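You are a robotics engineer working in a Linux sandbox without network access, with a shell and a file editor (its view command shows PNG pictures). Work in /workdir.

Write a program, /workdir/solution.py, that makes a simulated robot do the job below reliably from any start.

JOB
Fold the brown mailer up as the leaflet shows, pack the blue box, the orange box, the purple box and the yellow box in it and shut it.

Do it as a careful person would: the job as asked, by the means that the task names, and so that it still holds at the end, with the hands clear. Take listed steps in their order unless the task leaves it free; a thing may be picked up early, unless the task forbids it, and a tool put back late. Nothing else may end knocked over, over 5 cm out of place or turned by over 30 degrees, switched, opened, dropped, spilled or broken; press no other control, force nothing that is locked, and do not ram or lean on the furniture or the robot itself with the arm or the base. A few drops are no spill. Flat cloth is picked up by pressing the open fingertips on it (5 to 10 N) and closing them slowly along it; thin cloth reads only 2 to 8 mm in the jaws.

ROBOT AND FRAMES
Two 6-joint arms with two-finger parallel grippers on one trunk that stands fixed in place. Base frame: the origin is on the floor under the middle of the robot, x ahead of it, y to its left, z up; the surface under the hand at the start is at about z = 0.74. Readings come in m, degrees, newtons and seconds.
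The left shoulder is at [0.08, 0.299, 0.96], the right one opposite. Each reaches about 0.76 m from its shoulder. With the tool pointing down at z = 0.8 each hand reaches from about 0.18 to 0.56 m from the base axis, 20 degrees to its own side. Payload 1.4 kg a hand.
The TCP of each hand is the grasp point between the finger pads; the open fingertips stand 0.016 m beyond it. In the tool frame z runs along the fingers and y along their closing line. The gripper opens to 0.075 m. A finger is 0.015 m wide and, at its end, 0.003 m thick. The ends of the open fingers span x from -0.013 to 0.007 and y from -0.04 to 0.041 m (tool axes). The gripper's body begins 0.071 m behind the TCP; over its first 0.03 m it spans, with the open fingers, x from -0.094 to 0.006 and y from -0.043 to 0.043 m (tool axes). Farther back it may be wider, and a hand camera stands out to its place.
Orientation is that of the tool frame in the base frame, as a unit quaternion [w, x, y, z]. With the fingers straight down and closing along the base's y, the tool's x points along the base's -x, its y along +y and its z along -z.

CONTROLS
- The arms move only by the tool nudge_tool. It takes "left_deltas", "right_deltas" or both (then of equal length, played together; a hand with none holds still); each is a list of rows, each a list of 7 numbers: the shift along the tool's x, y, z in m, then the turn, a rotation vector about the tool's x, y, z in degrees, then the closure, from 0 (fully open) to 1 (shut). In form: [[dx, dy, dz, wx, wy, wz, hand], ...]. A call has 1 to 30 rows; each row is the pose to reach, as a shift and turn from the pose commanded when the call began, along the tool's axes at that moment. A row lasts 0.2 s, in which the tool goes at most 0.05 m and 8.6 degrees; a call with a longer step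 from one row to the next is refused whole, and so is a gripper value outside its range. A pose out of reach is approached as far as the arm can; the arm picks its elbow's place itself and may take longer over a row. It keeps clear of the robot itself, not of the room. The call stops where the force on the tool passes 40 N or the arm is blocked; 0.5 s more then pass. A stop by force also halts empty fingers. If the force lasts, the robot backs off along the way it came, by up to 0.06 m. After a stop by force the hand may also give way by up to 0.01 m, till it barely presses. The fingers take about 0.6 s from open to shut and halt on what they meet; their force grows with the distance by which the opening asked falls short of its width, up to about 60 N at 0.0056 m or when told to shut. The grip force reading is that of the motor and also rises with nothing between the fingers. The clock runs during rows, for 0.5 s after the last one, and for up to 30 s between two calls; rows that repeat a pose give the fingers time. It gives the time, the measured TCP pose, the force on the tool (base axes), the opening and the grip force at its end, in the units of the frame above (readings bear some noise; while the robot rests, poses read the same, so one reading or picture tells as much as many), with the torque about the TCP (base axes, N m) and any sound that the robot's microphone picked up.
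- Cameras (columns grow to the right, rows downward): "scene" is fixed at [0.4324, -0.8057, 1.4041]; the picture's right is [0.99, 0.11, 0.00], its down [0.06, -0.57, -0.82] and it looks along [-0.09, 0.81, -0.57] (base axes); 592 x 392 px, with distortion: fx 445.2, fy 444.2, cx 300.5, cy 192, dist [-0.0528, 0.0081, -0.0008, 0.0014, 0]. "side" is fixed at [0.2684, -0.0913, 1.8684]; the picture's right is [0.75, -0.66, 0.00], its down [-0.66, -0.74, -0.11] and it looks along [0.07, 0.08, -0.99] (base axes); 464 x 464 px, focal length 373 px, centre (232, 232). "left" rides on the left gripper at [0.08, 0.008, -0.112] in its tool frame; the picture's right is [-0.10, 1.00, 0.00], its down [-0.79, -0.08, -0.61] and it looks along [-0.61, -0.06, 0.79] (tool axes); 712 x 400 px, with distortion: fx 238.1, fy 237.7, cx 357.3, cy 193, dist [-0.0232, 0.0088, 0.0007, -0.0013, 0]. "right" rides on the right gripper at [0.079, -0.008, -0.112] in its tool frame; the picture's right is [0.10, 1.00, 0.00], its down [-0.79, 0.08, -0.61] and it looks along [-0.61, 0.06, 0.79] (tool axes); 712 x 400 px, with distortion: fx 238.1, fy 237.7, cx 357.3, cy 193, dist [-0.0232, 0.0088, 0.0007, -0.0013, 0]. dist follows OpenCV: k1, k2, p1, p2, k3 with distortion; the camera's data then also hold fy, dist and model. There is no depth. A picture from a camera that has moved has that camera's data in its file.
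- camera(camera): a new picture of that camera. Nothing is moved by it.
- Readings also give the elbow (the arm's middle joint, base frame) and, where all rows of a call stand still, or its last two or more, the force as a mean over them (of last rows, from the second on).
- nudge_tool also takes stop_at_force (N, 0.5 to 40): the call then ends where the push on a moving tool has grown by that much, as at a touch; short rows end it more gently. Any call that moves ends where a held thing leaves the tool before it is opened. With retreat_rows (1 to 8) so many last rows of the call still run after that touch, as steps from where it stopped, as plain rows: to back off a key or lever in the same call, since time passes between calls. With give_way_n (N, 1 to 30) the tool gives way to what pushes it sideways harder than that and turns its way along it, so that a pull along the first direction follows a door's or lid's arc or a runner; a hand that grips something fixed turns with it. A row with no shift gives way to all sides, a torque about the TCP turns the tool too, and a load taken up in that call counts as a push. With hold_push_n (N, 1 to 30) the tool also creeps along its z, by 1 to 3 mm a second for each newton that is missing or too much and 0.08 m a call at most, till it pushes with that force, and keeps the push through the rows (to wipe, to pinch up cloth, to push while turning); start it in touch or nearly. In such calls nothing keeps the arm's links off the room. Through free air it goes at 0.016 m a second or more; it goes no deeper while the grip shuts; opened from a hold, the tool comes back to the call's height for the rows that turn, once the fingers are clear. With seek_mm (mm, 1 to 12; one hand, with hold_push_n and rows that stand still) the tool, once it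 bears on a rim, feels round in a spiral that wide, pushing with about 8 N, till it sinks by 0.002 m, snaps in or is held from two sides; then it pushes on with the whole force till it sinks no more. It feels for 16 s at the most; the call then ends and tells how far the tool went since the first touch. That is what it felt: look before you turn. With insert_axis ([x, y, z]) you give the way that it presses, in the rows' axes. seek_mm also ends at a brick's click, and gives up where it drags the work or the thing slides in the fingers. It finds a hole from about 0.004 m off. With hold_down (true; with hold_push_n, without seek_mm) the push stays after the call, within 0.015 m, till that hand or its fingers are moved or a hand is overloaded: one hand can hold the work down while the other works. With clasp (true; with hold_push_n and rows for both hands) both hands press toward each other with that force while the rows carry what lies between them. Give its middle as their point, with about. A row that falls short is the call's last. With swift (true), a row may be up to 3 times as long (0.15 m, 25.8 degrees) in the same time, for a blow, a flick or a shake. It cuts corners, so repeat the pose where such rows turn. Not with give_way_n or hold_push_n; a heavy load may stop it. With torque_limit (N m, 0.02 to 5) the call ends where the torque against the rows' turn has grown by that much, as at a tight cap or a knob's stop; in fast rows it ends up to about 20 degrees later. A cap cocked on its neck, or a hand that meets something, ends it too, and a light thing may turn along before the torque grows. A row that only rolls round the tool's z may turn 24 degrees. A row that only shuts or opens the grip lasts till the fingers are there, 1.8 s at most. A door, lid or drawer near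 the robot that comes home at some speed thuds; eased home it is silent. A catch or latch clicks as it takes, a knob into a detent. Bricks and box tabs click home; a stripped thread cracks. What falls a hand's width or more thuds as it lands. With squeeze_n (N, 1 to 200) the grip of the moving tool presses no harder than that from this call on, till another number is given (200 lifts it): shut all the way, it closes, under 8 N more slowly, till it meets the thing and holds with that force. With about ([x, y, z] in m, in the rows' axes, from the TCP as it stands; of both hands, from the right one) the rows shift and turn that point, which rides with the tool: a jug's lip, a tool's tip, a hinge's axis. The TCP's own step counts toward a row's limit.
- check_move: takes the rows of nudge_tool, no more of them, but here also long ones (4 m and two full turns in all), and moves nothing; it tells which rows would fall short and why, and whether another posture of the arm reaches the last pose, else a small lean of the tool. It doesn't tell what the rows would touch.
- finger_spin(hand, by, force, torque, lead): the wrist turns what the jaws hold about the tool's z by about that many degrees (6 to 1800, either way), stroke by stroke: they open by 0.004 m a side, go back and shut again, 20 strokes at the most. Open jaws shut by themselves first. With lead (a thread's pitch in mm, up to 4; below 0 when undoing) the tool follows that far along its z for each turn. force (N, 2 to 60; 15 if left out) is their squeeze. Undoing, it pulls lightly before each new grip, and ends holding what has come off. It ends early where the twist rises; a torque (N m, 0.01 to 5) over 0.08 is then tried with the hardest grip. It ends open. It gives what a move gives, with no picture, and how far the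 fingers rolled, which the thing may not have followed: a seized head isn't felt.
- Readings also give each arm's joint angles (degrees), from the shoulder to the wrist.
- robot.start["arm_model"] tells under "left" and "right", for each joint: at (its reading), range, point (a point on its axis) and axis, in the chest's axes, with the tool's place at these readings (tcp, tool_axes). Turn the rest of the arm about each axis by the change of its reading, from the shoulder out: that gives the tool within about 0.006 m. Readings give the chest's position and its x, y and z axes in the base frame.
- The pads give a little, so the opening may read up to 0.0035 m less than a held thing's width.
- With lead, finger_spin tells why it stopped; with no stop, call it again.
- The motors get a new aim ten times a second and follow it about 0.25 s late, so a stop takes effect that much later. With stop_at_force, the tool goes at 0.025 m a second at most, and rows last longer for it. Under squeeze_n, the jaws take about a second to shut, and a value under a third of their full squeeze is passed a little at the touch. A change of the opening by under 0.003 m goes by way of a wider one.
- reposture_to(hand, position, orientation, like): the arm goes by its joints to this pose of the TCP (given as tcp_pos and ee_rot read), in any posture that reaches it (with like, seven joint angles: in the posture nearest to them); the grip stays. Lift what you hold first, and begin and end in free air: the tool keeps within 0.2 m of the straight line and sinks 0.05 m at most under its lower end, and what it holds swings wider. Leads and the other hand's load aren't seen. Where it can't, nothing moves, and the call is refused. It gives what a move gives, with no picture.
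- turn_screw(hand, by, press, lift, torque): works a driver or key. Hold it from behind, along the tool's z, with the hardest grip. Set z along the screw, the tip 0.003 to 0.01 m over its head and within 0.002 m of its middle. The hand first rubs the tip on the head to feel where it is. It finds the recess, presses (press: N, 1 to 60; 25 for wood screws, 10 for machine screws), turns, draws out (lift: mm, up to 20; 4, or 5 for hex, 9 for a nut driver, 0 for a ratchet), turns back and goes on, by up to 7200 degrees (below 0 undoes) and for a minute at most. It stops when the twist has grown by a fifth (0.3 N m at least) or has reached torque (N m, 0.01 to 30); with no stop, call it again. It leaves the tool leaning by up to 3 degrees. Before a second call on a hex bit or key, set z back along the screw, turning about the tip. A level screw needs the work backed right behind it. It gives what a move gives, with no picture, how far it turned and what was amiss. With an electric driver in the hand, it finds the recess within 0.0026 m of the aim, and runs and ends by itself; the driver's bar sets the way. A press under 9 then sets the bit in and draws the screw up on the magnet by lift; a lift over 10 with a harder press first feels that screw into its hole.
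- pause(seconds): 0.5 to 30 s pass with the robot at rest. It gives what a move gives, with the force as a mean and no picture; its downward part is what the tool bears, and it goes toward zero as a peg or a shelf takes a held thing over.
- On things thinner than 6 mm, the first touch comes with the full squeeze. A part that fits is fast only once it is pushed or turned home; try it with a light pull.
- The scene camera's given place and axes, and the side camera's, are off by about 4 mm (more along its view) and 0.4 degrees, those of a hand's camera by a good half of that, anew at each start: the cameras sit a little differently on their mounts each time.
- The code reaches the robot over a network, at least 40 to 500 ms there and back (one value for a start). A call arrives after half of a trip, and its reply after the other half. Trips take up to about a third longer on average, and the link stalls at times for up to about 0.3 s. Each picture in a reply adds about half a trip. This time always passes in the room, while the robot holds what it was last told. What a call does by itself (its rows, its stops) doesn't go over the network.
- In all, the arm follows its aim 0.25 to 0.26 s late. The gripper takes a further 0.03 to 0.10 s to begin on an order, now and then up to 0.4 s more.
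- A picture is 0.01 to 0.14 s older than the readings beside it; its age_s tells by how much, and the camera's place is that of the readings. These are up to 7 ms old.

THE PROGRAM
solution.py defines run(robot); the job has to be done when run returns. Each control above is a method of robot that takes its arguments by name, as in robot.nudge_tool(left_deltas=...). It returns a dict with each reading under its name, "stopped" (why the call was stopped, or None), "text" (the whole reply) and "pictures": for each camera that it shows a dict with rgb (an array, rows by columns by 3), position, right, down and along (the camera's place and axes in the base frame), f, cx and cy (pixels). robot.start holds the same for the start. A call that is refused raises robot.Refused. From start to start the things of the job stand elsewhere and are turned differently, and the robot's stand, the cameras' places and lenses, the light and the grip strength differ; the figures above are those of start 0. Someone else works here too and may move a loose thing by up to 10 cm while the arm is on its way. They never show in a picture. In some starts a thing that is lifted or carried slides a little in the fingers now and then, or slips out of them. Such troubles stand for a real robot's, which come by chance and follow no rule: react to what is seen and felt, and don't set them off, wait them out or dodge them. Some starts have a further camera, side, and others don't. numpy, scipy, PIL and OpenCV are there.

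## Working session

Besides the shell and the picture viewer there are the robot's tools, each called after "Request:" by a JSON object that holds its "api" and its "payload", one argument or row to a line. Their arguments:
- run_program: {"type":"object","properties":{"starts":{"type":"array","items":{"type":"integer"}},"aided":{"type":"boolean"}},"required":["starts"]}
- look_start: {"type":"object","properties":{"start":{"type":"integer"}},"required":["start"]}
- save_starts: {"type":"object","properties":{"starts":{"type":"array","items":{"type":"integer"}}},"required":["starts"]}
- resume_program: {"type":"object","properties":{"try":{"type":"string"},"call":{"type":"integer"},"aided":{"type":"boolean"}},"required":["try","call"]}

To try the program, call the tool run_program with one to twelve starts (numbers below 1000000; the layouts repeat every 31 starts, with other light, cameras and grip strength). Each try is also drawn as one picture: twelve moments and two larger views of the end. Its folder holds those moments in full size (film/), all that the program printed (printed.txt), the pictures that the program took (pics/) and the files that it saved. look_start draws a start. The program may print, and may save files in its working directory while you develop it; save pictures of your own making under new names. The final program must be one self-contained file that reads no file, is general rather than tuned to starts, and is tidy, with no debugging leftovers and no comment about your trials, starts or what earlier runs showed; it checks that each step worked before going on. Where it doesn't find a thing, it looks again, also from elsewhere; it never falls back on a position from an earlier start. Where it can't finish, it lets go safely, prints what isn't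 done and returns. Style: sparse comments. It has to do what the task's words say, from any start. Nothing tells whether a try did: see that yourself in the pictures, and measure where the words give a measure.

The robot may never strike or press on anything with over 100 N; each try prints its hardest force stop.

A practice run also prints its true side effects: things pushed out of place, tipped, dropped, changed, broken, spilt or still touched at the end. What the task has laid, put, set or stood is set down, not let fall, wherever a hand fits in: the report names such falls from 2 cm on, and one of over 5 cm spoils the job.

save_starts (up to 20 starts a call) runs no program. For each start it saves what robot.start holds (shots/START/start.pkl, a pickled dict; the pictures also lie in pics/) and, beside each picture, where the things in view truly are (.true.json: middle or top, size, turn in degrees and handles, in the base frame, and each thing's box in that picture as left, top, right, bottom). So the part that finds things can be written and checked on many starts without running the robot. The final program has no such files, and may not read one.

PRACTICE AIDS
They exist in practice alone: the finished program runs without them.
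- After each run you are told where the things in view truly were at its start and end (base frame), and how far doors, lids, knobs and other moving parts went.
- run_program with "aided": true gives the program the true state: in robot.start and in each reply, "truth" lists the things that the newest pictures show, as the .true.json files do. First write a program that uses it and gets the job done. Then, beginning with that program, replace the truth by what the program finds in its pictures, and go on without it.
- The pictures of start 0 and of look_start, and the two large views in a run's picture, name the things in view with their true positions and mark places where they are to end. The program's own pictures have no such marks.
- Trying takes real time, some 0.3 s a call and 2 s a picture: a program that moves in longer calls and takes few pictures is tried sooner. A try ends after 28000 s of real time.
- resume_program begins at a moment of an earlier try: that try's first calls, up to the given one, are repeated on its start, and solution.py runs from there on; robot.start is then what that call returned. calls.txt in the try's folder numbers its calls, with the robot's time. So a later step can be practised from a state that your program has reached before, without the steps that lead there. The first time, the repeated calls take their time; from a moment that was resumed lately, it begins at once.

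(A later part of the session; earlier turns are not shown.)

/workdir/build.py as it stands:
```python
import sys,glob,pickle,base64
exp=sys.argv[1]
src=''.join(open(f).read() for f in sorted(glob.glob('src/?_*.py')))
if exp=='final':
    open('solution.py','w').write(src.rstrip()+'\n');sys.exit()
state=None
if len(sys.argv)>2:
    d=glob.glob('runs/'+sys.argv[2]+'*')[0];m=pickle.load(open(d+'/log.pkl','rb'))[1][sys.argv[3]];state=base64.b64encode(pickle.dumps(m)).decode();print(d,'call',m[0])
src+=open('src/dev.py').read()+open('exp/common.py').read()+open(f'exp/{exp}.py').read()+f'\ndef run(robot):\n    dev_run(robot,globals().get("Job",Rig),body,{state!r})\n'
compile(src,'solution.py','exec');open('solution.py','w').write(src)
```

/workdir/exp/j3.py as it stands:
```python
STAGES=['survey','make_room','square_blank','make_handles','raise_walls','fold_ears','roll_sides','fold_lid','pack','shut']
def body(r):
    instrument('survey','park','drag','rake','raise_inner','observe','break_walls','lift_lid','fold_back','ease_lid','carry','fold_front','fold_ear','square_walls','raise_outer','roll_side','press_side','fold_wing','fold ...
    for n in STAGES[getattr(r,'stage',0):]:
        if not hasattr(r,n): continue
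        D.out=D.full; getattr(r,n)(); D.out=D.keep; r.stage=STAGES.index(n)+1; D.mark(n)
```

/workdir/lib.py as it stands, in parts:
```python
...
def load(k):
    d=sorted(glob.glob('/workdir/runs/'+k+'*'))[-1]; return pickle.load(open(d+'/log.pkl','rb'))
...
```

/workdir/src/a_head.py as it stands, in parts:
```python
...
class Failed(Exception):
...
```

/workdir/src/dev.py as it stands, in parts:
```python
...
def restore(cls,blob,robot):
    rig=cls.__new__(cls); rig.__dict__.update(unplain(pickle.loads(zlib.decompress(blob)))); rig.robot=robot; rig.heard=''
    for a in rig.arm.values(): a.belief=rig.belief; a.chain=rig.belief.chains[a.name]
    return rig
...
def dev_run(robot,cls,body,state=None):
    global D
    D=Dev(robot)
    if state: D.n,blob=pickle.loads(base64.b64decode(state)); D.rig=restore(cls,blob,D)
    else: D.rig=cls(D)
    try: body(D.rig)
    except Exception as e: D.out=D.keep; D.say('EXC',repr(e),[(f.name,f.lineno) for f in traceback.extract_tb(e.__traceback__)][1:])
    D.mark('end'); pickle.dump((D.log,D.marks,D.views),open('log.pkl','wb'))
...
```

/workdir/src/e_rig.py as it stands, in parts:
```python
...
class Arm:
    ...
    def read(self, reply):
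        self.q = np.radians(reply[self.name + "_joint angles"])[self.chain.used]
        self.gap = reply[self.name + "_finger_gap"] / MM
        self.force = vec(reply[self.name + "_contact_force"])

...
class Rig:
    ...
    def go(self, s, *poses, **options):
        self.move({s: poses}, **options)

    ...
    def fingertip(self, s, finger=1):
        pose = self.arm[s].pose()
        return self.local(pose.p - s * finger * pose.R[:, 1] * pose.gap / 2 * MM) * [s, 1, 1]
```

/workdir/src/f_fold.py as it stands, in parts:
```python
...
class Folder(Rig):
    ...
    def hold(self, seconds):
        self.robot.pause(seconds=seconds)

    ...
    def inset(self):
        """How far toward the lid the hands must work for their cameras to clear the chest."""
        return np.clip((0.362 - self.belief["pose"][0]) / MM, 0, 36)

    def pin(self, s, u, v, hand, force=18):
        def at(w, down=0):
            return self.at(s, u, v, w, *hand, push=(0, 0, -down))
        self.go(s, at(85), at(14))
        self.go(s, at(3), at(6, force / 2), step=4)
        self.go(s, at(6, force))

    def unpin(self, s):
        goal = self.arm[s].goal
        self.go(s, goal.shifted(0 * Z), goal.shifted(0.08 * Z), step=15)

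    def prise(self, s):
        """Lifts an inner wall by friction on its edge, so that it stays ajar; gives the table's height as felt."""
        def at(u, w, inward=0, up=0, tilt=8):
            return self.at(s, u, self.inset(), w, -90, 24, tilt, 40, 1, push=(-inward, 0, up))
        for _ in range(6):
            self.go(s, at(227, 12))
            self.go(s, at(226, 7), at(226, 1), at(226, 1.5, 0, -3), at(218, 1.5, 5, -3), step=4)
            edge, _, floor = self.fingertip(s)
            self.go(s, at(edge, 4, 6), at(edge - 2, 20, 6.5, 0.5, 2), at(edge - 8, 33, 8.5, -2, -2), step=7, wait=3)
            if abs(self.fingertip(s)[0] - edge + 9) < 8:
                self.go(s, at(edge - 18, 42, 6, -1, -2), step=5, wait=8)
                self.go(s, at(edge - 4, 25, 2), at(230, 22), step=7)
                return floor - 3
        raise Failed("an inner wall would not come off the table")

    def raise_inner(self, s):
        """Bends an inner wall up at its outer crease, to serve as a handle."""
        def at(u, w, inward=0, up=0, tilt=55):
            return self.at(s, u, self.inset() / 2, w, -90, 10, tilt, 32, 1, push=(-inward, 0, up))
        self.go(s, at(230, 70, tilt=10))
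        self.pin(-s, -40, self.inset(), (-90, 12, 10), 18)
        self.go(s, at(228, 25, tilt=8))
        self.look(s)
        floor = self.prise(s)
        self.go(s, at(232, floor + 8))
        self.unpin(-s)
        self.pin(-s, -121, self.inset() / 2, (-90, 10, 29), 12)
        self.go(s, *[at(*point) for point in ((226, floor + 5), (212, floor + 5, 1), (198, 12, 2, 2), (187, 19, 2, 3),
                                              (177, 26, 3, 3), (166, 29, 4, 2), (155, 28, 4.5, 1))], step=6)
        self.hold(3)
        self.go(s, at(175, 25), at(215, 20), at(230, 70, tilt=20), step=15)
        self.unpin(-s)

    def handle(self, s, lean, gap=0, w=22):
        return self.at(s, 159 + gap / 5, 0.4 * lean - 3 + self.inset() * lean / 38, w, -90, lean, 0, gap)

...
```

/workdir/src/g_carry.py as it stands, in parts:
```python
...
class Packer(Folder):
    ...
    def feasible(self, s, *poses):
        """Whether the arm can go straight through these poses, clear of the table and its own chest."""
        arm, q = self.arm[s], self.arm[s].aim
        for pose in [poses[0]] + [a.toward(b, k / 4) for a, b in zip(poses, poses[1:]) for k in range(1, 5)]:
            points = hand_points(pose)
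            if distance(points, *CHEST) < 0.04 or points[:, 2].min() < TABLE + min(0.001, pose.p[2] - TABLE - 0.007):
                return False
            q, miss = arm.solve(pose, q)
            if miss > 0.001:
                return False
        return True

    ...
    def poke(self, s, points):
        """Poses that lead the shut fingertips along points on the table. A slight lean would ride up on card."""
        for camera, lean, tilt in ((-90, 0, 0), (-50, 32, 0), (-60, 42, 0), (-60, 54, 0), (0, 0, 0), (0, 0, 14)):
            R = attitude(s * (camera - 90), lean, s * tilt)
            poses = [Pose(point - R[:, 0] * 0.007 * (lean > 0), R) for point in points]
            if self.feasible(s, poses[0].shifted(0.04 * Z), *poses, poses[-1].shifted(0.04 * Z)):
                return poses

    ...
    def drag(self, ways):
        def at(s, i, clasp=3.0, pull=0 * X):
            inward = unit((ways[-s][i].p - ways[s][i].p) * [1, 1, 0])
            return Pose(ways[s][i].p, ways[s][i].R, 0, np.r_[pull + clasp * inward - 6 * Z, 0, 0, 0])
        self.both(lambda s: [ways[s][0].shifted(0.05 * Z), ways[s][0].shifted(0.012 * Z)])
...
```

Request:
{"api": "run_program", "payload": {
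  "starts": [4,28,20,14],
  "aided": true
}}

```text
start 4: the program ran to its end; ended at 118 s after 87 calls; force stops 0; side effects: none; picture: runs/078_start4/film.png
truly, at the start (base frame, m): brown mailer middle [0.295, -0.005, 0.741], turned -83.0 degrees; blue box middle [0.448, 0.279, 0.757], turned -79.0 degrees; brown mailer inside top [0.299, -0.004, 0.743], turned -83.0 degrees; orange box middle [0.321, 0.304, 0.754], turned 77.0 degrees; purple box middle [0.204, -0.248, 0.754], turned 33.0 degrees; yellow box middle [0.406, -0.206, 0.751], turned 57.0 degrees; brown mailer right front ear middle [0.229, -0.139, 0.741], turned to -0.0 degrees (shut 90.0, open 0.0); brown mailer right outer wall middle [0.312, -0.135, 0.741], turned to -0.0 degrees (shut 90.0, open 0.0); brown mailer right wall top middle [0.316, -0.165, 0.741], turned to 0.0 degrees (shut 90.0, open 0.0); brown mailer front wall middle [0.212, -0.016, 0.741], turned to 0.0 degrees (shut 90.0, open 0.0); brown mailer right inner wall middle [0.32, -0.196, 0.741], turned to 0.0 degrees (shut 90.0, open 0.0); brown mailer right back ear middle [0.393, -0.118, 0.741], turned to 0.0 degrees (shut 90.0, open 0.0); brown mailer back wall middle [0.378, 0.006, 0.741], turned to -0.0 degrees (shut 90.0, open 0.0); brown mailer left front ear middle [0.197, 0.108, 0.741], turned to -0.0 degrees (shut 90.0, open 0.0); brown mailer right lid wing middle [0.476, -0.094, 0.741], turned to 0.0 degrees (shut 90.0, open 0.0); brown mailer left outer wall middle [0.278, 0.125, 0.741], turned to -0.0 degrees (shut 90.0, open 0.0)
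truly, at the end (base frame, m): brown mailer middle [0.295, -0.005, 0.741], turned -83.0 degrees; blue box middle [0.489, 0.448, 0.757], turned 1.0 degrees; brown mailer inside top [0.299, -0.004, 0.743], turned -83.0 degrees; orange box middle [0.37, 0.447, 0.754], turned -179.0 degrees; purple box middle [0.174, -0.234, 0.754], turned -34.0 degrees; yellow box middle [0.406, -0.206, 0.751], turned 57.0 degrees; brown mailer right inner wall middle [0.32, -0.196, 0.741], turned to 0.0 degrees (shut 90.0, open 0.0); brown mailer left inner wall middle [0.27, 0.186, 0.741], turned to 0.0 degrees (shut 90.0, open 0.0); brown mailer right wall top middle [0.316, -0.165, 0.741], turned to 0.0 degrees (shut 90.0, open 0.0); brown mailer left wall top middle [0.274, 0.156, 0.741], turned to 0.0 degrees (shut 90.0, open 0.0); brown mailer right outer wall middle [0.312, -0.135, 0.741], turned to -0.0 degrees (shut 90.0, open 0.0); brown mailer left back ear middle [0.361, 0.129, 0.741], turned to 0.0 degrees (shut 90.0, open 0.0); brown mailer right front ear middle [0.229, -0.139, 0.741], turned to -0.0 degrees (shut 90.0, open 0.0); brown mailer right back ear middle [0.393, -0.118, 0.741], turned to 0.0 degrees (shut 90.0, open 0.0); brown mailer left outer wall middle [0.278, 0.125, 0.741], turned to -0.0 degrees (shut 90.0, open 0.0); brown mailer left lid wing middle [0.447, 0.128, 0.741], turned to 0.0 degrees (shut 90.0, open 0.0)
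truly, parts that move: brown mailer right front ear turns from 90 (shut) to 0 (open) degrees: -0 at the start, -0 to -0 on the way, -0 at the end; brown mailer right outer wall turns from 90 (shut) to 0 (open) degrees: -0 at the start, -0 to -0 on the way, -0 at the end; brown mailer right wall top turns from 90 (shut) to 0 (open) degrees: 0 at the start, 0 to 0 on the way, 0 at the end; brown mailer front wall turns from 90 (shut) to 0 (open) degrees: 0 at the start, 0 to 0 on the way, 0 at the end; brown mailer right inner wall turns from 90 (shut) to 0 (open) degrees: 0 at the start, 0 to 0 on the way, 0 at the end; brown mailer right back ear turns from 90 (shut) to 0 (open) degrees: 0 at the start, 0 to 0 on the way, 0 at the end; brown mailer back wall turns from 90 (shut) to 0 (open) degrees: -0 at the start, -0 to -0 on the way, -0 at the end; brown mailer left front ear turns from 90 (shut) to 0 (open) degrees: -0 at the start, -0 to -0 on the way, -0 at the end

start 28: the program ran to its end; ended at 352 s after 197 calls; force stops 0; side effects: none; picture: runs/078_start28/film.png
truly, at the start (base frame, m): brown mailer middle [0.378, -0.059, 0.741], turned 149.0 degrees; blue box middle [0.323, 0.246, 0.757], turned -15.0 degrees; brown mailer inside top [0.376, -0.062, 0.743], turned 149.0 degrees; orange box middle [0.459, 0.124, 0.754], turned 152.0 degrees; purple box middle [0.545, -0.36, 0.754], turned 120.0 degrees; yellow box middle [0.244, -0.381, 0.751], turned -63.0 degrees; brown mailer right wall top middle [0.239, 0.025, 0.741], turned to 0.0 degrees (shut 90.0, open 0.0); brown mailer right outer wall middle [0.265, 0.009, 0.741], turned to -0.0 degrees (shut 90.0, open 0.0); brown mailer lid middle [0.292, -0.201,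 0.741], turned to -0.0 degrees (shut 90.0, open 0.0); brown mailer right front ear middle [0.313, 0.077, 0.741], turned to -0.0 degrees (shut 90.0, open 0.0); brown mailer right inner wall middle [0.213, 0.04, 0.741], turned to 0.0 degrees (shut 90.0, open 0.0); brown mailer tuck flap middle [0.252, -0.269, 0.741], turned to -0.0 degrees (shut 90.0, open 0.0); brown mailer left lid wing middle [0.388, -0.26, 0.741], turned to 0.0 degrees (shut 90.0, open 0.0); brown mailer back wall middle [0.335, -0.131, 0.741], turned to -0.0 degrees (shut 90.0, open 0.0); brown mailer right back ear middle [0.228, -0.065, 0.741], turned to 0.0 degrees (shut 90.0, open 0.0); brown mailer left back ear middle [0.442, -0.194, 0.741], turned to 0.0 degrees (shut 90.0, open 0.0)
truly, at the end (base frame, m): brown mailer middle [0.34, 0.014, 0.742], turned -82.0 degrees; blue box middle [0.361, 0.447, 0.757], turned 0.0 degrees; brown mailer inside top [0.344, 0.015, 0.743], turned -82.0 degrees; orange box middle [0.486, 0.451, 0.754], turned -179.0 degrees; purple box middle [0.482, -0.451, 0.754], turned -180.0 degrees; yellow box middle [0.362, -0.449, 0.751], turned 1.0 degrees; brown mailer right inner wall middle [0.365, -0.165, 0.764], turned to 50.9 degrees (shut 90.0, open 0.0); brown mailer left inner wall middle [0.313, 0.205, 0.743], turned to 2.8 degrees (shut 90.0, open 0.0); brown mailer right wall top middle [0.362, -0.146, 0.742], turned to 3.0 degrees (shut 90.0, open 0.0); brown mailer left wall top middle [0.318, 0.175, 0.742], turned to 0.3 degrees (shut 90.0, open 0.0); brown mailer right outer wall middle [0.358, -0.115, 0.742], turned to 0.0 degrees (shut 90.0, open 0.0); brown mailer left outer wall middle [0.322, 0.144, 0.741], turned to -0.0 degrees (shut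 90.0, open 0.0); brown mailer right front ear middle [0.275, -0.12, 0.742], turned to 0.5 degrees (shut 90.0, open 0.0); brown mailer left front ear middle [0.241, 0.127, 0.742], turned to 0.1 degrees (shut 90.0, open 0.0); brown mailer right back ear middle [0.439, -0.098, 0.742], turned to 0.1 degrees (shut 90.0, open 0.0); brown mailer left back ear middle [0.405, 0.149, 0.742], turned to 0.0 degrees (shut 90.0, open 0.0)
truly, parts that move: brown mailer right wall top turns from 90 (shut) to 0 (open) degrees: 0 at the start, 0 to 14.7 on the way, 3 at the end; brown mailer right outer wall turns from 90 (shut) to 0 (open) degrees: -0 at the start, -0 to 0.5 on the way, 0 at the end; brown mailer lid turns from 90 (shut) to 0 (open) degrees: -0 at the start, -0 to 0.1 on the way, -0 at the end; brown mailer right front ear turns from 90 (shut) to 0 (open) degrees: -0 at the start, -0 to 0.6 on the way, 0.5 at the end; brown mailer right inner wall turns from 90 (shut) to 0 (open) degrees: 0 at the start, 0 to 92 on the way, 50.9 at the end; brown mailer tuck flap turns from 90 (shut) to 0 (open) degrees: -0 at the start, -0 to -0 on the way, 0 at the end; brown mailer left lid wing turns from 90 (shut) to 0 (open) degrees: 0 at the start, -0.1 to 0.2 on the way, 0.1 at the end; brown mailer back wall turns from 90 (shut) to 0 (open) degrees: -0 at the start, -0.1 to 0.1 on the way, 0 at the end

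start 20: the program ran to its end; ended at 443 s after 208 calls; force stops 0; side effects: none; picture: runs/078_start20/film.png
truly, at the start (base frame, m): brown mailer middle [0.435, -0.082, 0.741], turned -96.0 degrees; blue box middle [0.356, 0.226, 0.757], turned -74.0 degrees; brown mailer inside top [0.439, -0.082, 0.743], turned -96.0 degrees; orange box middle [0.506, 0.41, 0.754], turned -15.0 degrees; purple box middle [0.708, -0.268, 0.754], turned 119.0 degrees; yellow box middle [0.629, -0.376, 0.751], turned 93.0 degrees; brown mailer left front ear middle [0.366, 0.051, 0.741], turned to -0.0 degrees (shut 90.0, open 0.0); brown mailer front wall middle [0.352, -0.073, 0.741], turned to 0.0 degrees (shut 90.0, open 0.0); brown mailer left outer wall middle [0.449, 0.048, 0.741], turned to -0.0 degrees (shut 90.0, open 0.0); brown mailer left wall top middle [0.453, 0.079, 0.741], turned to 0.0 degrees (shut 90.0, open 0.0); brown mailer left inner wall middle [0.456, 0.109, 0.741], turned to 0.0 degrees (shut 90.0, open 0.0); brown mailer right inner wall middle [0.414, -0.273, 0.741], turned to 0.0 degrees (shut 90.0, open 0.0); brown mailer left back ear middle [0.531, 0.033, 0.741], turned to 0.0 degrees (shut 90.0, open 0.0); brown mailer right wall top middle [0.417, -0.243, 0.741], turned to 0.0 degrees (shut 90.0, open 0.0); brown mailer right front ear middle [0.339, -0.197, 0.741], turned to -0.0 degrees (shut 90.0, open 0.0); brown mailer back wall middle [0.519, -0.091, 0.741], turned to -0.0 degrees (shut 90.0, open 0.0)
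truly, at the end (base frame, m): brown mailer middle [0.399, -0.002, 0.743], turned -87.0 degrees; blue box middle [0.493, 0.442, 0.757], turned 0.0 degrees; brown mailer inside top [0.403, -0.002, 0.744], turned -87.0 degrees; orange box middle [0.377, 0.445, 0.754], turned 1.0 degrees; purple box middle [0.493, -0.462, 0.754], turned 28.0 degrees; yellow box middle [0.367, -0.458, 0.751], turned 0.0 degrees; brown mailer left inner wall middle [0.389, 0.172, 0.771], turned to 13.6 degrees (shut 90.0, open 0.0); brown mailer right inner wall middle [0.41, -0.181, 0.765], turned to 55.5 degrees (shut 90.0, open 0.0); brown mailer left wall top middle [0.39, 0.158, 0.744], turned to 52.5 degrees (shut 90.0, open 0.0); brown mailer right wall top middle [0.409, -0.164, 0.742], turned to 2.9 degrees (shut 90.0, open 0.0); brown mailer left front ear middle [0.314, 0.117, 0.758], turned to 1.2 degrees (shut 90.0, open 0.0); brown mailer right front ear middle [0.328, -0.132, 0.755], turned to 0.1 degrees (shut 90.0, open 0.0); brown mailer left outer wall middle [0.392, 0.128, 0.743], turned to -2.9 degrees (shut 90.0, open 0.0); brown mailer right outer wall middle [0.407, -0.133, 0.741], turned to 0.6 degrees (shut 90.0, open 0.0); brown mailer left back ear middle [0.471, 0.127, 0.757], turned to 0.0 degrees (shut 90.0, open 0.0); brown mailer right back ear middle [0.486, -0.122, 0.755], turned to 0.7 degrees (shut 90.0, open 0.0)
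truly, parts that move: brown mailer left front ear turns from 90 (shut) to 0 (open) degrees: -0 at the start, -0 to 1.4 on the way, 1.2 at the end; brown mailer front wall turns from 90 (shut) to 0 (open) degrees: 0 at the start, 0 to 32 on the way, 31.9 at the end; brown mailer left outer wall turns from 90 (shut) to 0 (open) degrees: -0 at the start, -19.9 to -0 on the way, -2.9 at the end; brown mailer left wall top turns from 90 (shut) to 0 (open) degrees: 0 at the start, 0 to 95.4 on the way, 52.5 at the end; brown mailer left inner wall turns from 90 (shut) to 0 (open) degrees: 0 at the start, 0 to 27.6 on the way, 13.6 at the end; brown mailer right inner wall turns from 90 (shut) to 0 (open) degrees: 0 at the start, 0 to 99.5 on the way, 55.5 at the end; brown mailer left back ear turns from 90 (shut) to 0 (open) degrees: 0 at the start, 0 to 0.1 on the way, 0 at the end; brown mailer right wall top turns from 90 (shut) to 0 (open) degrees: 0 at the start, -0.1 to 14.5 on the way, 2.9 at the end

start 14: the program ran to its end; ended at 257 s after 152 calls; force stops 0; side effects: none; picture: runs/078_start14/film.png
truly, at the start (base frame, m): brown mailer middle [0.457, 0.137, 0.741], turned -77.0 degrees; blue box middle [0.676, 0.428, 0.757], turned -152.0 degrees; brown mailer inside top [0.461, 0.137, 0.743], turned -77.0 degrees; orange box middle [0.489, 0.507, 0.754], turned 141.0 degrees; purple box middle [0.376, -0.104, 0.754], turned 103.0 degrees; yellow box middle [0.615, -0.133, 0.751], turned 7.0 degrees; brown mailer left front ear middle [0.349, 0.24, 0.741], turned to -0.0 degrees (shut 90.0, open 0.0); brown mailer left inner wall middle [0.415, 0.324, 0.741], turned to 0.0 degrees (shut 90.0, open 0.0); brown mailer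 left wall top middle [0.421, 0.295, 0.741], turned to 0.0 degrees (shut 90.0, open 0.0); brown mailer left outer wall middle [0.428, 0.264, 0.741], turned to -0.0 degrees (shut 90.0, open 0.0); brown mailer front wall middle [0.375, 0.118, 0.741], turned to 0.0 degrees (shut 90.0, open 0.0); brown mailer left back ear middle [0.51, 0.276, 0.741], turned to 0.0 degrees (shut 90.0, open 0.0); brown mailer back wall middle [0.539, 0.155, 0.741], turned to -0.0 degrees (shut 90.0, open 0.0); brown mailer right front ear middle [0.403, -0.003, 0.741], turned to -0.0 degrees (shut 90.0, open 0.0); brown mailer left lid wing middle [0.596, 0.283, 0.741], turned to 0.0 degrees (shut 90.0, open 0.0); brown mailer right outer wall middle [0.485, 0.009, 0.741], turned to -0.0 degrees (shut 90.0, open 0.0)
truly, at the end (base frame, m): brown mailer middle [0.37, 0.004, 0.742], turned -95.0 degrees; blue box middle [0.372, 0.451, 0.757], turned -149.0 degrees; brown mailer inside top [0.374, 0.004, 0.743], turned -95.0 degrees; orange box middle [0.489, 0.507, 0.754], turned 141.0 degrees; purple box middle [0.486, -0.447, 0.754], turned -180.0 degrees; yellow box middle [0.371, -0.447, 0.751], turned 0.0 degrees; brown mailer right inner wall middle [0.356, -0.174, 0.765], turned to 54.1 degrees (shut 90.0, open 0.0); brown mailer left inner wall middle [0.385, 0.194, 0.752], turned to 21.7 degrees (shut 90.0, open 0.0); brown mailer right wall top middle [0.357, -0.157, 0.742], turned to 4.9 degrees (shut 90.0, open 0.0); brown mailer right outer wall middle [0.36, -0.127, 0.742], turned to -0.0 degrees (shut 90.0, open 0.0); brown mailer left wall top middle [0.383, 0.165, 0.742], turned to 1.4 degrees (shut 90.0, open 0.0); brown mailer left outer wall middle [0.38, 0.135,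 0.742], turned to -0.0 degrees (shut 90.0, open 0.0); brown mailer left front ear middle [0.297, 0.135, 0.742], turned to 0.1 degrees (shut 90.0, open 0.0); brown mailer right back ear middle [0.442, -0.127, 0.742], turned to 0.1 degrees (shut 90.0, open 0.0); brown mailer right front ear middle [0.278, -0.114, 0.742], turned to 0.0 degrees (shut 90.0, open 0.0); brown mailer left back ear middle [0.462, 0.122, 0.742], turned to 0.1 degrees (shut 90.0, open 0.0)
truly, parts that move: brown mailer left front ear turns from 90 (shut) to 0 (open) degrees: -0 at the start, -0 to 0.1 on the way, 0.1 at the end; brown mailer left inner wall turns from 90 (shut) to 0 (open) degrees: 0 at the start, 0 to 29.5 on the way, 21.7 at the end; brown mailer left wall top turns from 90 (shut) to 0 (open) degrees: 0 at the start, 0 to 14.2 on the way, 1.4 at the end; brown mailer left outer wall turns from 90 (shut) to 0 (open) degrees: -0 at the start, -0 to -0 on the way, -0 at the end; brown mailer front wall turns from 90 (shut) to 0 (open) degrees: 0 at the start, 0 to 0.1 on the way, 0.1 at the end; brown mailer left back ear turns from 90 (shut) to 0 (open) degrees: 0 at the start, 0 to 0.2 on the way, 0.1 at the end; brown mailer back wall turns from 90 (shut) to 0 (open) degrees: -0 at the start, -0 to -0 on the way, 0 at the end; brown mailer right front ear turns from 90 (shut) to 0 (open) degrees: -0 at the start, -0 to 0.1 on the way, 0 at the end
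```

```bash
cd /workdir && ./all | grep -v park
```

```text
### runs/078_start14
26 survey M(0 1 0) 
81 drag M(106 -80 -10) 
97 drag M(6 -5 -4) 
122 raise_inner 1 M(-8 -9 6) ri54 rt5
  127 obs#37 0.78 M(0 1 0) rt+42 ri-47
147 raise_inner -1 M(14 -17 -10) li22
  152 obs#42 0.75 M(0 1 0) lt+19 li-22 rt+41 ri-46
EXC Failed('no handle') [('body', 1667), ('make_handles', 1434)]
### runs/078_start20
26 survey M(3 5 0) 
94 drag M(-47 -31 4) 
110 drag M(-9 1 1) 
135 raise_inner 1 M(-8 -7 6) ri56 rt3
  140 obs#38 0.68 M(3 5 0) rt+44 ri-49
160 raise_inner -1 M(3 5 0) li6 lt45
  165 obs#43 0.66 M(3 5 0) rt+43 ri-48
173 break_walls M(1 16 -1) B14 F32 li14 lo-3 lt53
  178 obs#47 0.71 M(4 6 -1) rt+44 ri-47
185 lift_lid M(4 7 -2) B31
  190 obs#51 0.68 M(3 5 -1) rt+43 ri-47
200 fold_back M(3 4 -1) lo0
202 ease_lid M(3 4 -1) lo-3
  208 obs#55 0.58 M(3 4 -1) lbe-40 rbe-39 rt+43 ri-47
EXC Failed('back') [('body', 1667), ('raise_walls', 1455)]
### runs/078_start28
26 survey M(2 1 0) 
94 drag M(41 -88 21) 
110 drag M(-27 19 39) 
126 drag M(50 -29 27) 
142 drag M(13 -1 33) 
167 raise_inner 1 M(-13 -20 9) ri51 rt3
  172 obs#46 0.88 M(-2 -3 0) rt+40 ri-46
192 raise_inner -1 M(-1 -3 0) li3
  197 obs#51 0.92 M(-1 -3 0) rt+39 ri-44
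EXC Failed('no handle') [('body', 1667), ('make_handles', 1434)]
### runs/078_start4
26 survey M(0 5 0) 
54 rake 1 purple M(0 5 0) 
70 rake 1 purple M(0 5 0) 
76 rake 1 purple M(0 5 0) 
82 rake 1 purple M(0 5 0) 
06:26:48
```

```bash
cd /workdir && grep -l '[lr]i1[2-9][0-9]' runs/0[0-7]*/dev.txt runs/0[0-7]*/full.txt 2>/dev/null; grep -l '[lr]i[5-9][0-9]' runs/0[0-3]*/dev.txt | tr '\n' ' '; ./fl 078_start20 119 134 130;  ./fl 078_start20 149 158 130
```

```text
runs/010_start16/dev.txt
runs/037_start16/dev.txt
runs/038_start16/dev.txt
runs/039_start16/dev.txt
runs/006_start16/dev.txt runs/010_start16/dev.txt runs/011_start16/dev.txt runs/024_start16/dev.txt runs/025_start16/dev.txt runs/026_start16/dev.txt runs/027_start16/dev.txt runs/028_start16/dev.txt runs/029_start16/dev.txt runs/030_start16/dev.txt runs/031_start16/dev.txt runs/032_start16/dev.txt runs/033_start16/dev.txt runs/036_start16/dev.txt runs/037_start16/dev.txt runs/038_start16/dev.txt runs/039_start16/dev.txt 119 L(42 -3 4.2)e(2 -3 -2)F(3 3 15)g0 
120 R(227 0 24.5)e(-1 0 -1)F(2 0 1)g32 
122 R(228 -2 11.8)e(1 -2 0)F(1 3 -1)g40 
123 R(218 -4 3.7)e(0 -4 2)F(6 -3 5)g40 
124 R(211 -4 30.6)e(1 -4 -2)F(10 0 0)g41 ri15 rt14
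125 R(169 -1 43.2)e(-32 -1 1)F(1 -1 -1)g40 ri5 rt-0
126 R(226 -3 20.9)e(-4 -3 -1)F(-1 -2 2)g40 
127 R(231 -1 9.3)e(-1 -1 1)F(-2 -2 1)g32 
128 L(38 -2 82.1)e(-2 -2 -4)F(0 0 -1)g0 
129 L(122 -1 17.0)e(1 -1 3)F(0 -1 2)g0 
130 L(122 -1 5.5)e(1 -1 0)F(1 3 4)g0 
131 L(122 -2 5.6)e(1 -2 0)F(0 0 8)g0 
132 R(142 1 48.2)e(-13 1 20)F(1 -1 2)g32 M(-6 -4 1 y6) ri99 rt11
134 R(229 -2 69.6)e(-1 -2 0)F(1 -1 -2)g32 ri56 rt3
149 L(-210 -3 31.1)e(-1 -3 -2)F(-9 0 1)g41 li15 lt15
150 L(-166 6 46.7)e(33 6 5)F(-1 0 -2)g40 li5 lt1
151 L(-229 -1 20.4)e(1 -1 -2)F(2 2 -1)g40 
152 L(-235 1 8.0)e(-3 1 0)F(1 -1 2)g32 
153 R(-42 -3 83.3)e(-2 -3 -3)F(1 -1 -2)g0 
154 R(-124 -1 16.6)e(-3 -1 3)F(2 -1 2)g0 
155 R(-123 -2 6.4)e(-2 -2 0)F(-1 1 3)g0 
156 R(-124 -3 6.8)e(-3 -3 1)F(-2 4 9)g0 
157 L(-151 -1 33.6)e(4 -1 6)F(-5 2 0)g32 li19 lt94
```

```bash
cd /workdir && for k in 037 038 039; do echo $k; grep '[lr][it][0-9]' runs/${k}*/dev.txt | cut -c1-140 | tail -7; done; for k in 040 041 042; do echo $k; grep '[lr][it][0-9]' runs/${k}*/dev.txt | cut -c1-140 | head -9; done
```

```text
037
134 L(-100 -8 23.0)e(-16 -13 -4)F(0 1 3)g33 R(94 4 25.2)e(10 -1 -2)F(0 0 1)g28 M(11 -11 2 y-1) F79 lbe81 li69 lo51 lt13 ri122 ro90 rt31 stop
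136 L(-99 -8 23.3)e(-14 -13 -4)F(-6 -5 6)g33 R(95 7 26.4)e(11 2 -1)F(5 -1 2)g24 ri125
137 L(-99 -7 23.0)e(-9 -12 -4)F(-2 -3 4)g33 R(101 8 26.5)e(11 3 0)F(3 -1 4)g17 li65 lt16 rt41
138 L(-101 -7 22.5)e(-5 -12 -4)F(1 0 3)g33 R(108 8 26.2)e(12 3 -1)F(1 -1 3)g10 li61 lt21 rt51
139 L(-100 -7 22.6)e(1 -12 -4)F(0 0 3)g33 R(110 8 26.4)e(9 3 -1)F(1 1 1)g8 li57 lt26 rt56
140 L(-84 7 87.7)e(-4 2 -2)F(-2 -1 -1)g40 R(85 7 87.8)e(5 2 -2)F(-1 2 -2)g40 M(18 -11 22 y-1) tilt11 li52 lt10 rfe87 ri88 ro78 rt30
141 L(-184 -24 110.4)e(1 1 0)F(1 -2 0)g50 R(184 -25 109.5)e(-1 0 0)F(0 -1 -2)g50 M(5 -13 1 y-1) lfe80 lo46 ri73 ro51 rt26
038
138 R(61 4 61.4)e(-26 -1 2)F(0 -1 10)g30 rbe88 rfe90 ri109 ro85
139 R(60 3 60.9)e(-28 -2 7)F(-1 -2 13)g30 ri112
140 R(61 4 49.5)e(-28 -1 1)F(-4 1 8)g25 ri130 ro90 rt18
141 R(64 2 39.6)e(-25 -3 0)F(-3 1 7)g19 ri128 rt26
142 R(65 2 31.4)e(-24 -3 1)F(-4 0 7)g18 ri125 rt34
144 R(69 2 23.7)e(-26 -3 4)F(-5 -1 10)g10 rt33
146 R(84 0 86.7)e(-1 -5 -3)F(1 -2 -1)g30 rbe84 ri73 ro51 rt16
039
143 L(-47 -5 3.3)e(-2 -5 -3)F(-2 -1 26)g40 R(105 -4 36.3)e(0 -9 -9)F(6 1 4)g23 M(-2 0 1 y1) ri134 rt12 the right forearm leant on something,
144 R(105 -4 35.6)e(0 -9 -1)F(3 0 10)g21 rt16 the right forearm leant on something, up to 5 N
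145 R(106 -3 29.4)e(1 -8 0)F(0 -1 0)g17 ri125 rt38 the right forearm leant on something, up to 5 N stopped in row 3 (right hand): the held t
147 R(107 -2 21.9)e(2 -7 0)F(-1 1 -1)g14 ri122 rt50 the right forearm leant on something, up to 5 N stopped in row 3 (right hand): the held 
150 R(108 -1 20.3)e(3 -6 2)F(-1 2 1)g13 ri120 rt56 the right forearm leant on something, up to 6 N stopped in row 2 (right hand): the held t
153 R(104 -1 14.6)e(-1 -6 -3)F(-4 2 0)g8 ri122 rt58 the left forearm leant on something, up to 5 N
154 R(114 2 89.0)e(-1 -3 -1)F(-2 1 -1)g29 ri77 ro54 rt31 the right forearm leant on something, up to 4 N
040
041
042
```

```bash
cd /workdir && python3 - <<'E'
s=open('build.py').read()
s=s.replace("""    d=glob.glob('runs/'+sys.argv[2]+'*')[0];m=pickle.load(open(d+'/log.pkl','rb'))[1][sys.argv[3]];state=base64.b64encode(pickle.dumps(m)).decode();print(d,'call',m[0])
""","""    ms=[]
    for p,k in zip(sys.argv[2::2],sys.argv[3::2]):
      for d in glob.glob('runs/'+p+('' if 'start' in p else '*')):
        m=pickle.load(open(d+'/log.pkl','rb'))[1].get(k)
        if m: ms.append(m); print(d,'call',m[0])
    state=base64.b64encode(pickle.dumps(ms)).decode()
""")
open('build.py','w').write(s)
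s=open('src/dev.py').read()
s=s.replace("    if state: D.n,blob=pickle.loads(base64.b64decode(state)); D.rig=restore(cls,blob,D)\n","""    if state:
        D.n,D.rig=min([(n,restore(cls,b,D)) for n,b in pickle.loads(base64.b64decode(state))],key=lambda t:sum(abs(a.q-np.radians(robot.start[a.name+'_joint angles'])[a.chain.used]).sum() for a in t[1].arm.values()))
""")
open('src/dev.py','w').write(s)
s=open('src/f_fold.py').read()
a=s.index('    def prise'); b=s.index('    def handle')
s=s[:a]+'''    def prise(self, s):
        """Lifts an inner wall by friction on its edge, so that it stays ajar, and works a fingertip under it."""
        def at(u, w, inward=0, up=0, tilt=8, lean=24):
            return self.at(s, u, self.inset(), w, -90, lean, tilt, 40, 1, push=(-inward, 0, up))
        for _ in range(6):
            self.go(s, at(227, 12))
            self.go(s, at(226, 7), at(226, 1), at(226, 1.5, 0, -3), at(218, 1.5, 5, -3), step=4)
            edge = self.fingertip(s)[0]
            self.go(s, at(edge, 4, 6), at(edge - 2, 20, 6.5, 0.5, 2), at(edge - 8, 33, 8.5, -2, -2), step=7, wait=10)
            self.go(s, at(edge - 1, 15, 4), at(edge, 11), at(226, 11), step=6)
            self.go(s, at(226, 1.5, 0, -3), at(edge, 1.5, 4, -3), step=4)
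            self.go(s, at(edge - 1, 1.5, 3.5, -3, 35, 17), at(edge - 2, 2, 3, -2, 62, 10), swing=4)
            self.go(s, at(198, 2, 3, -1.5, 62, 10), step=4)
            u, _, w = self.fingertip(s)
            if u < edge - 8 and w < 8:
                return self.go(s, at(u, 3, 0, 0, 62, 10))
            self.go(s, at(227, 15, 0, 0, 62, 10))
        raise Failed("an inner wall would not come off the table")

    def raise_inner(self, s):
        """Bends an inner wall up at its outer crease, to serve as a handle."""
        def at(u, w, inward=0, up=0, tilt=55):
            return self.at(s, u, self.inset(), w, -90, 10, tilt, 32, 1, push=(-inward, 0, up))
        self.go(s, at(230, 70, tilt=10))
        self.pin(-s, -40, self.inset(), (-90, 12, 10), 18)
        self.prise(s)
        self.unpin(-s)
        self.pin(-s, -121, self.inset(), (-90, 10, 29), 12)
        self.go(s, *[at(*point) for point in ((196, 12, 2, 3, 62), (187, 19, 2, 3, 60), (177, 26, 3, 3), (166, 29, 4, 2),
                                              (155, 28, 4.5, 1))], step=6)
        self.hold(3)
        self.go(s, at(175, 25), at(215, 20), at(230, 70, tilt=20), step=15)
        self.unpin(-s)

'''+s[b:]
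open('src/f_fold.py','w').write(s)
E
sed -i 's/distance(points, \*CHEST) < 0.04/distance(points, *CHEST) < 0.033/' src/g_carry.py
python3 dry.py d1 .39 0 -90 | sed '/make_handles/q' | cut -c1-130; python3 build.py j3 078 square_blank; for k in 14 20; do ./fl 078_start$k 71 94 150 | grep 'L(.*R(.*g0'; done
```

```text
16 pin:21 LEAD0.83
36 pin:21 LEAD0.83
== mark make_handles
runs/078_start20 call 115
runs/078_start14 call 102
runs/078_start28 call 147
71 L(-133 129 18.6)e(0 1 3)F(0 0 1)g0 R(137 130 21.3)e(1 0 5)F(3 -8 1)g0 
72 L(-134 127 2.2)e(-1 -2 -2)F(-1 -1 9)g0 R(138 125 -0.9)e(1 -4 -6)F(2 -5 7)g0 
73 L(-117 119 1.8)e(-6 -1 -2)F(-6 3 7)g0 R(124 120 -0.5)e(9 -1 -5)F(4 1 5)g0 
74 L(-78 102 1.7)e(4 -4 -2)F(-4 3 6)g0 R(129 95 0.5)e(-15 -2 -4)F(-3 6 2)g0 M(18 -14 2 y-3) 
75 L(-55 92 2.4)e(-2 0 -1)F(-3 5 5)g0 R(163 71 0.6)e(-9 -2 -4)F(-4 5 2)g0 M(34 -29 2 y-6) 
76 L(-34 82 1.7)e(-11 4 -2)F(-4 3 5)g0 R(197 49 0.7)e(-3 1 -4)F(-4 4 3)g0 M(51 -41 2 y-8) 
77 L(0 64 2.5)e(-6 0 -1)F(-4 3 4)g0 R(229 27 0.4)e(1 2 -4)F(-4 5 3)g0 M(82 -60 2 y-9) 
78 L(22 53 2.9)e(-7 0 -1)F(-6 -2 6)g0 R(252 9 0.9)e(2 3 -4)F(-3 4 3)g0 M(101 -74 2 y-10) 
79 L(30 49 3.7)e(-7 0 0)F(-6 0 6)g0 R(259 3 1.2)e(3 3 -3)F(-4 4 2)g0 M(107 -77 2 y-10) 
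80 L(31 49 3.9)e(-6 0 0)F(-6 -1 9)g0 R(259 3 1.6)e(3 3 -3)F(-2 4 3)g0 
81 L(19 51 49.2)e(-2 0 -5)F(-1 -2 -2)g0 R(269 1 49.0)e(0 0 -3)F(0 0 -1)g0 
87 L(-142 125 11.8)e(-4 0 0)F(0 -1 0)g0 R(133 129 17.8)e(-1 0 2)F(-2 1 1)g0 M(3 3 2 y0) 
88 L(-139 126 -1.1)e(-1 1 -1)F(2 6 8)g0 R(133 124 -0.7)e(-1 -5 -4)F(0 -2 7)g0 
89 L(-113 120 -1.3)e(3 4 -1)F(-5 0 6)g0 R(120 119 0.1)e(8 -2 -4)F(5 4 5)g0 M(5 3 2 y-1) 
90 L(-99 117 -0.7)e(13 1 -1)F(-8 -7 7)g0 R(121 120 0.2)e(4 2 -3)F(-3 7 3)g0 M(9 3 2 y-2) 
91 L(-99 117 -0.8)e(8 2 -1)F(-7 -7 6)g0 R(121 118 -0.1)e(0 3 -4)F(0 6 3)g0 
92 L(-99 117 -0.5)e(4 3 0)F(-2 4 6)g0 R(121 114 -0.3)e(-4 2 -4)F(-2 5 2)g0 
93 L(-99 117 -0.6)e(-1 4 -1)F(-2 6 7)g0 R(124 109 -0.5)e(-6 0 -4)F(-3 7 3)g0 
94 L(-99 116 -1.4)e(-4 4 -1)F(-5 -5 5)g0 R(126 106 0.4)e(-7 -1 -3)F(-2 5 4)g0 M(8 0 2 y-3) 
84 L(-135 132 19.4)e(-1 2 4)F(0 -1 2)g0 R(133 129 17.3)e(-1 0 2)F(-1 -1 2)g0 
85 L(-136 127 0.4)e(-1 -3 -3)F(-1 -4 7)g0 R(134 128 4.0)e(0 -2 0)F(-1 0 8)g0 
86 L(-131 126 0.7)e(-19 5 -3)F(-8 0 7)g0 R(127 125 3.6)e(15 5 0)F(8 3 5)g0 
87 L(-134 120 1.0)e(-4 11 -3)F(2 7 3)g0 R(105 115 3.0)e(10 1 -1)F(8 2 6)g0 
88 L(-142 99 1.2)e(5 1 -3)F(4 6 2)g0 R(77 104 3.7)e(-1 -2 0)F(4 5 6)g0 M(-14 -4 1 y1) 
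89 L(-156 87 0.1)e(7 1 -4)F(5 4 2)g0 R(74 103 3.8)e(14 4 0)F(5 1 6)g0 M(-15 -7 2 y2) 
90 L(-174 75 1.4)e(7 1 -2)F(5 7 3)g0 R(61 97 3.6)e(18 5 0)F(6 1 9)g0 M(-26 -15 2 y3) 
91 L(-187 66 1.7)e(6 0 -2)F(5 5 3)g0 R(48 90 4.0)e(18 3 0)F(5 2 9)g0 M(-37 -23 2 y4) 
92 L(-192 63 1.3)e(6 0 -2)F(5 7 1)g0 R(43 87 3.5)e(18 2 0)F(7 0 8)g0 M(-42 -25 2 y4) 
93 L(-193 62 1.5)e(4 -1 -2)F(5 5 4)g0 R(39 85 3.5)e(14 0 0)F(5 1 6)g0 M(-46 -28 2 y4) 
94 L(-205 59 47.3)e(-2 -2 -4)F(1 -1 -1)g0 R(50 85 50.9)e(1 -2 -3)F(-1 0 -1)g0 
```

```bash
cd /workdir && sed -i 's/clasp \* inward - 6 \* Z/clasp * inward - 4.5 * Z/; s/point - R\[:, 0\] \* 0.007 \* (lean > 0)/point - R[:, 0] * 0.003 * (lean > 0)/' src/g_carry.py && sed -i 's/D.mark(n)$/D.mark(n)\n        if n==STOP: break/; 1i STOP="raise_walls"' exp/j3.py && python3 build.py j3 078 square_blank
```

```text
runs/078_start20 call 115
runs/078_start14 call 102
runs/078_start28 call 147
```

Request:
{"api": "resume_program", "payload": {
  "try": "078_start14",
  "call": 102,
  "aided": true
}}

```text
start 14: the program ran to its end; ended at 175 s after 10 calls; force stops 1, the hardest at 40 N; side effects: sm box is still touched; picture: runs/079_start14/film.png
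truly, at the start (base frame, m): brown mailer middle [0.457, 0.137, 0.741], turned -77.0 degrees; blue box middle [0.676, 0.428, 0.757], turned -152.0 degrees; brown mailer inside top [0.461, 0.137, 0.743], turned -77.0 degrees; orange box middle [0.489, 0.507, 0.754], turned 141.0 degrees; purple box middle [0.376, -0.104, 0.754], turned 103.0 degrees; yellow box middle [0.615, -0.133, 0.751], turned 7.0 degrees; brown mailer left front ear middle [0.349, 0.24, 0.741], turned to -0.0 degrees (shut 90.0, open 0.0); brown mailer left inner wall middle [0.415, 0.324, 0.741], turned to 0.0 degrees (shut 90.0, open 0.0); brown mailer left wall top middle [0.421, 0.295, 0.741], turned to 0.0 degrees (shut 90.0, open 0.0); brown mailer left outer wall middle [0.428, 0.264, 0.741], turned to -0.0 degrees (shut 90.0, open 0.0); brown mailer front wall middle [0.375, 0.118, 0.741], turned to 0.0 degrees (shut 90.0, open 0.0); brown mailer left back ear middle [0.51, 0.276, 0.741], turned to 0.0 degrees (shut 90.0, open 0.0); brown mailer back wall middle [0.539, 0.155, 0.741], turned to -0.0 degrees (shut 90.0, open 0.0); brown mailer right front ear middle [0.403, -0.003, 0.741], turned to -0.0 degrees (shut 90.0, open 0.0); brown mailer left lid wing middle [0.596, 0.283, 0.741], turned to 0.0 degrees (shut 90.0, open 0.0); brown mailer right outer wall middle [0.485, 0.009, 0.741], turned to -0.0 degrees (shut 90.0, open 0.0)
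truly, at the end (base frame, m): brown mailer middle [0.396, 0.01, 0.741], turned -91.0 degrees; blue box middle [0.372, 0.451, 0.757], turned -149.0 degrees; brown mailer inside top [0.4, 0.01, 0.743], turned -91.0 degrees; orange box middle [0.489, 0.507, 0.754], turned 141.0 degrees; purple box middle [0.486, -0.447, 0.754], turned -180.0 degrees; yellow box middle [0.371, -0.447, 0.751], turned 0.0 degrees; brown mailer right inner wall middle [0.394, -0.182, 0.744], turned to 3.0 degrees (shut 90.0, open 0.0); brown mailer right wall top middle [0.395, -0.151, 0.742], turned to 2.6 degrees (shut 90.0, open 0.0); brown mailer right outer wall middle [0.395, -0.121, 0.742], turned to 0.0 degrees (shut 90.0, open 0.0); brown mailer front wall middle [0.313, 0.011, 0.742], turned to 0.0 degrees (shut 90.0, open 0.0); brown mailer back wall middle [0.481, 0.01, 0.741], turned to 0.0 degrees (shut 90.0, open 0.0); brown mailer right front ear middle [0.312, -0.113, 0.742], turned to 0.0 degrees (shut 90.0, open 0.0); brown mailer right back ear middle [0.478, -0.115, 0.742], turned to 0.0 degrees (shut 90.0, open 0.0); brown mailer left outer wall middle [0.398, 0.141, 0.742], turned to 0.0 degrees (shut 90.0, open 0.0); brown mailer lid middle [0.563, 0.009, 0.742], turned to 0.0 degrees (shut 90.0, open 0.0); brown mailer left front ear middle [0.315, 0.136, 0.742], turned to 0.0 degrees (shut 90.0, open 0.0)
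truly, parts that move: brown mailer left front ear turns from 90 (shut) to 0 (open) degrees: -0 at the start, -0 to 0.1 on the way, 0 at the end; brown mailer left inner wall turns from 90 (shut) to 0 (open) degrees: 0 at the start, 0 to 0 on the way, 0 at the end; brown mailer left wall top turns from 90 (shut) to 0 (open) degrees: 0 at the start, 0 to 0 on the way, 0 at the end; brown mailer left outer wall turns from 90 (shut) to 0 (open) degrees: -0 at the start, -0 to -0 on the way, 0 at the end; brown mailer front wall turns from 90 (shut) to 0 (open) degrees: 0 at the start, 0 to 0 on the way, 0 at the end; brown mailer left back ear turns from 90 (shut) to 0 (open) degrees: 0 at the start, 0 to 0.2 on the way, 0 at the end; brown mailer back wall turns from 90 (shut) to 0 (open) degrees: -0 at the start, -0 to -0 on the way, 0 at the end; brown mailer right front ear turns from 90 (shut) to 0 (open) degrees: -0 at the start, -0 to -0 on the way, 0 at the end
```

```bash
cd /workdir && ./all; ./fl 0 107 122 120
```

```text
### runs/079_start14
112 raise_inner 1 M(1 0 0) ri3 rt3
EXC Failed('stopped in row 7 (right hand): the force on the tool passed its limit at 40 N (the readings are from after the stop); the commanded pose is now the measured o
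06:33:09
107 R(226 0 12.2)e(-1 0 0)F(1 0 2)g40 
108 R(219 -3 1.7)e(1 -3 0)F(6 -2 6)g41 
109 R(210 -3 30.6)e(0 -3 -2)F(9 -1 1)g41 ri15 rt15
110 R(226 -4 8.1)e(0 -4 -3)F(-2 2 0)g40 ri3 rt3
111 R(225 -8 1.6)e(7 -8 0)F(7 -4 6)g40 
112 R(229 -2 6.0)e(13 -2 4)F(0 2 0)g40  stops so far: 1, the hardest at 40 N stopped in row 7 (right hand): the force on
```

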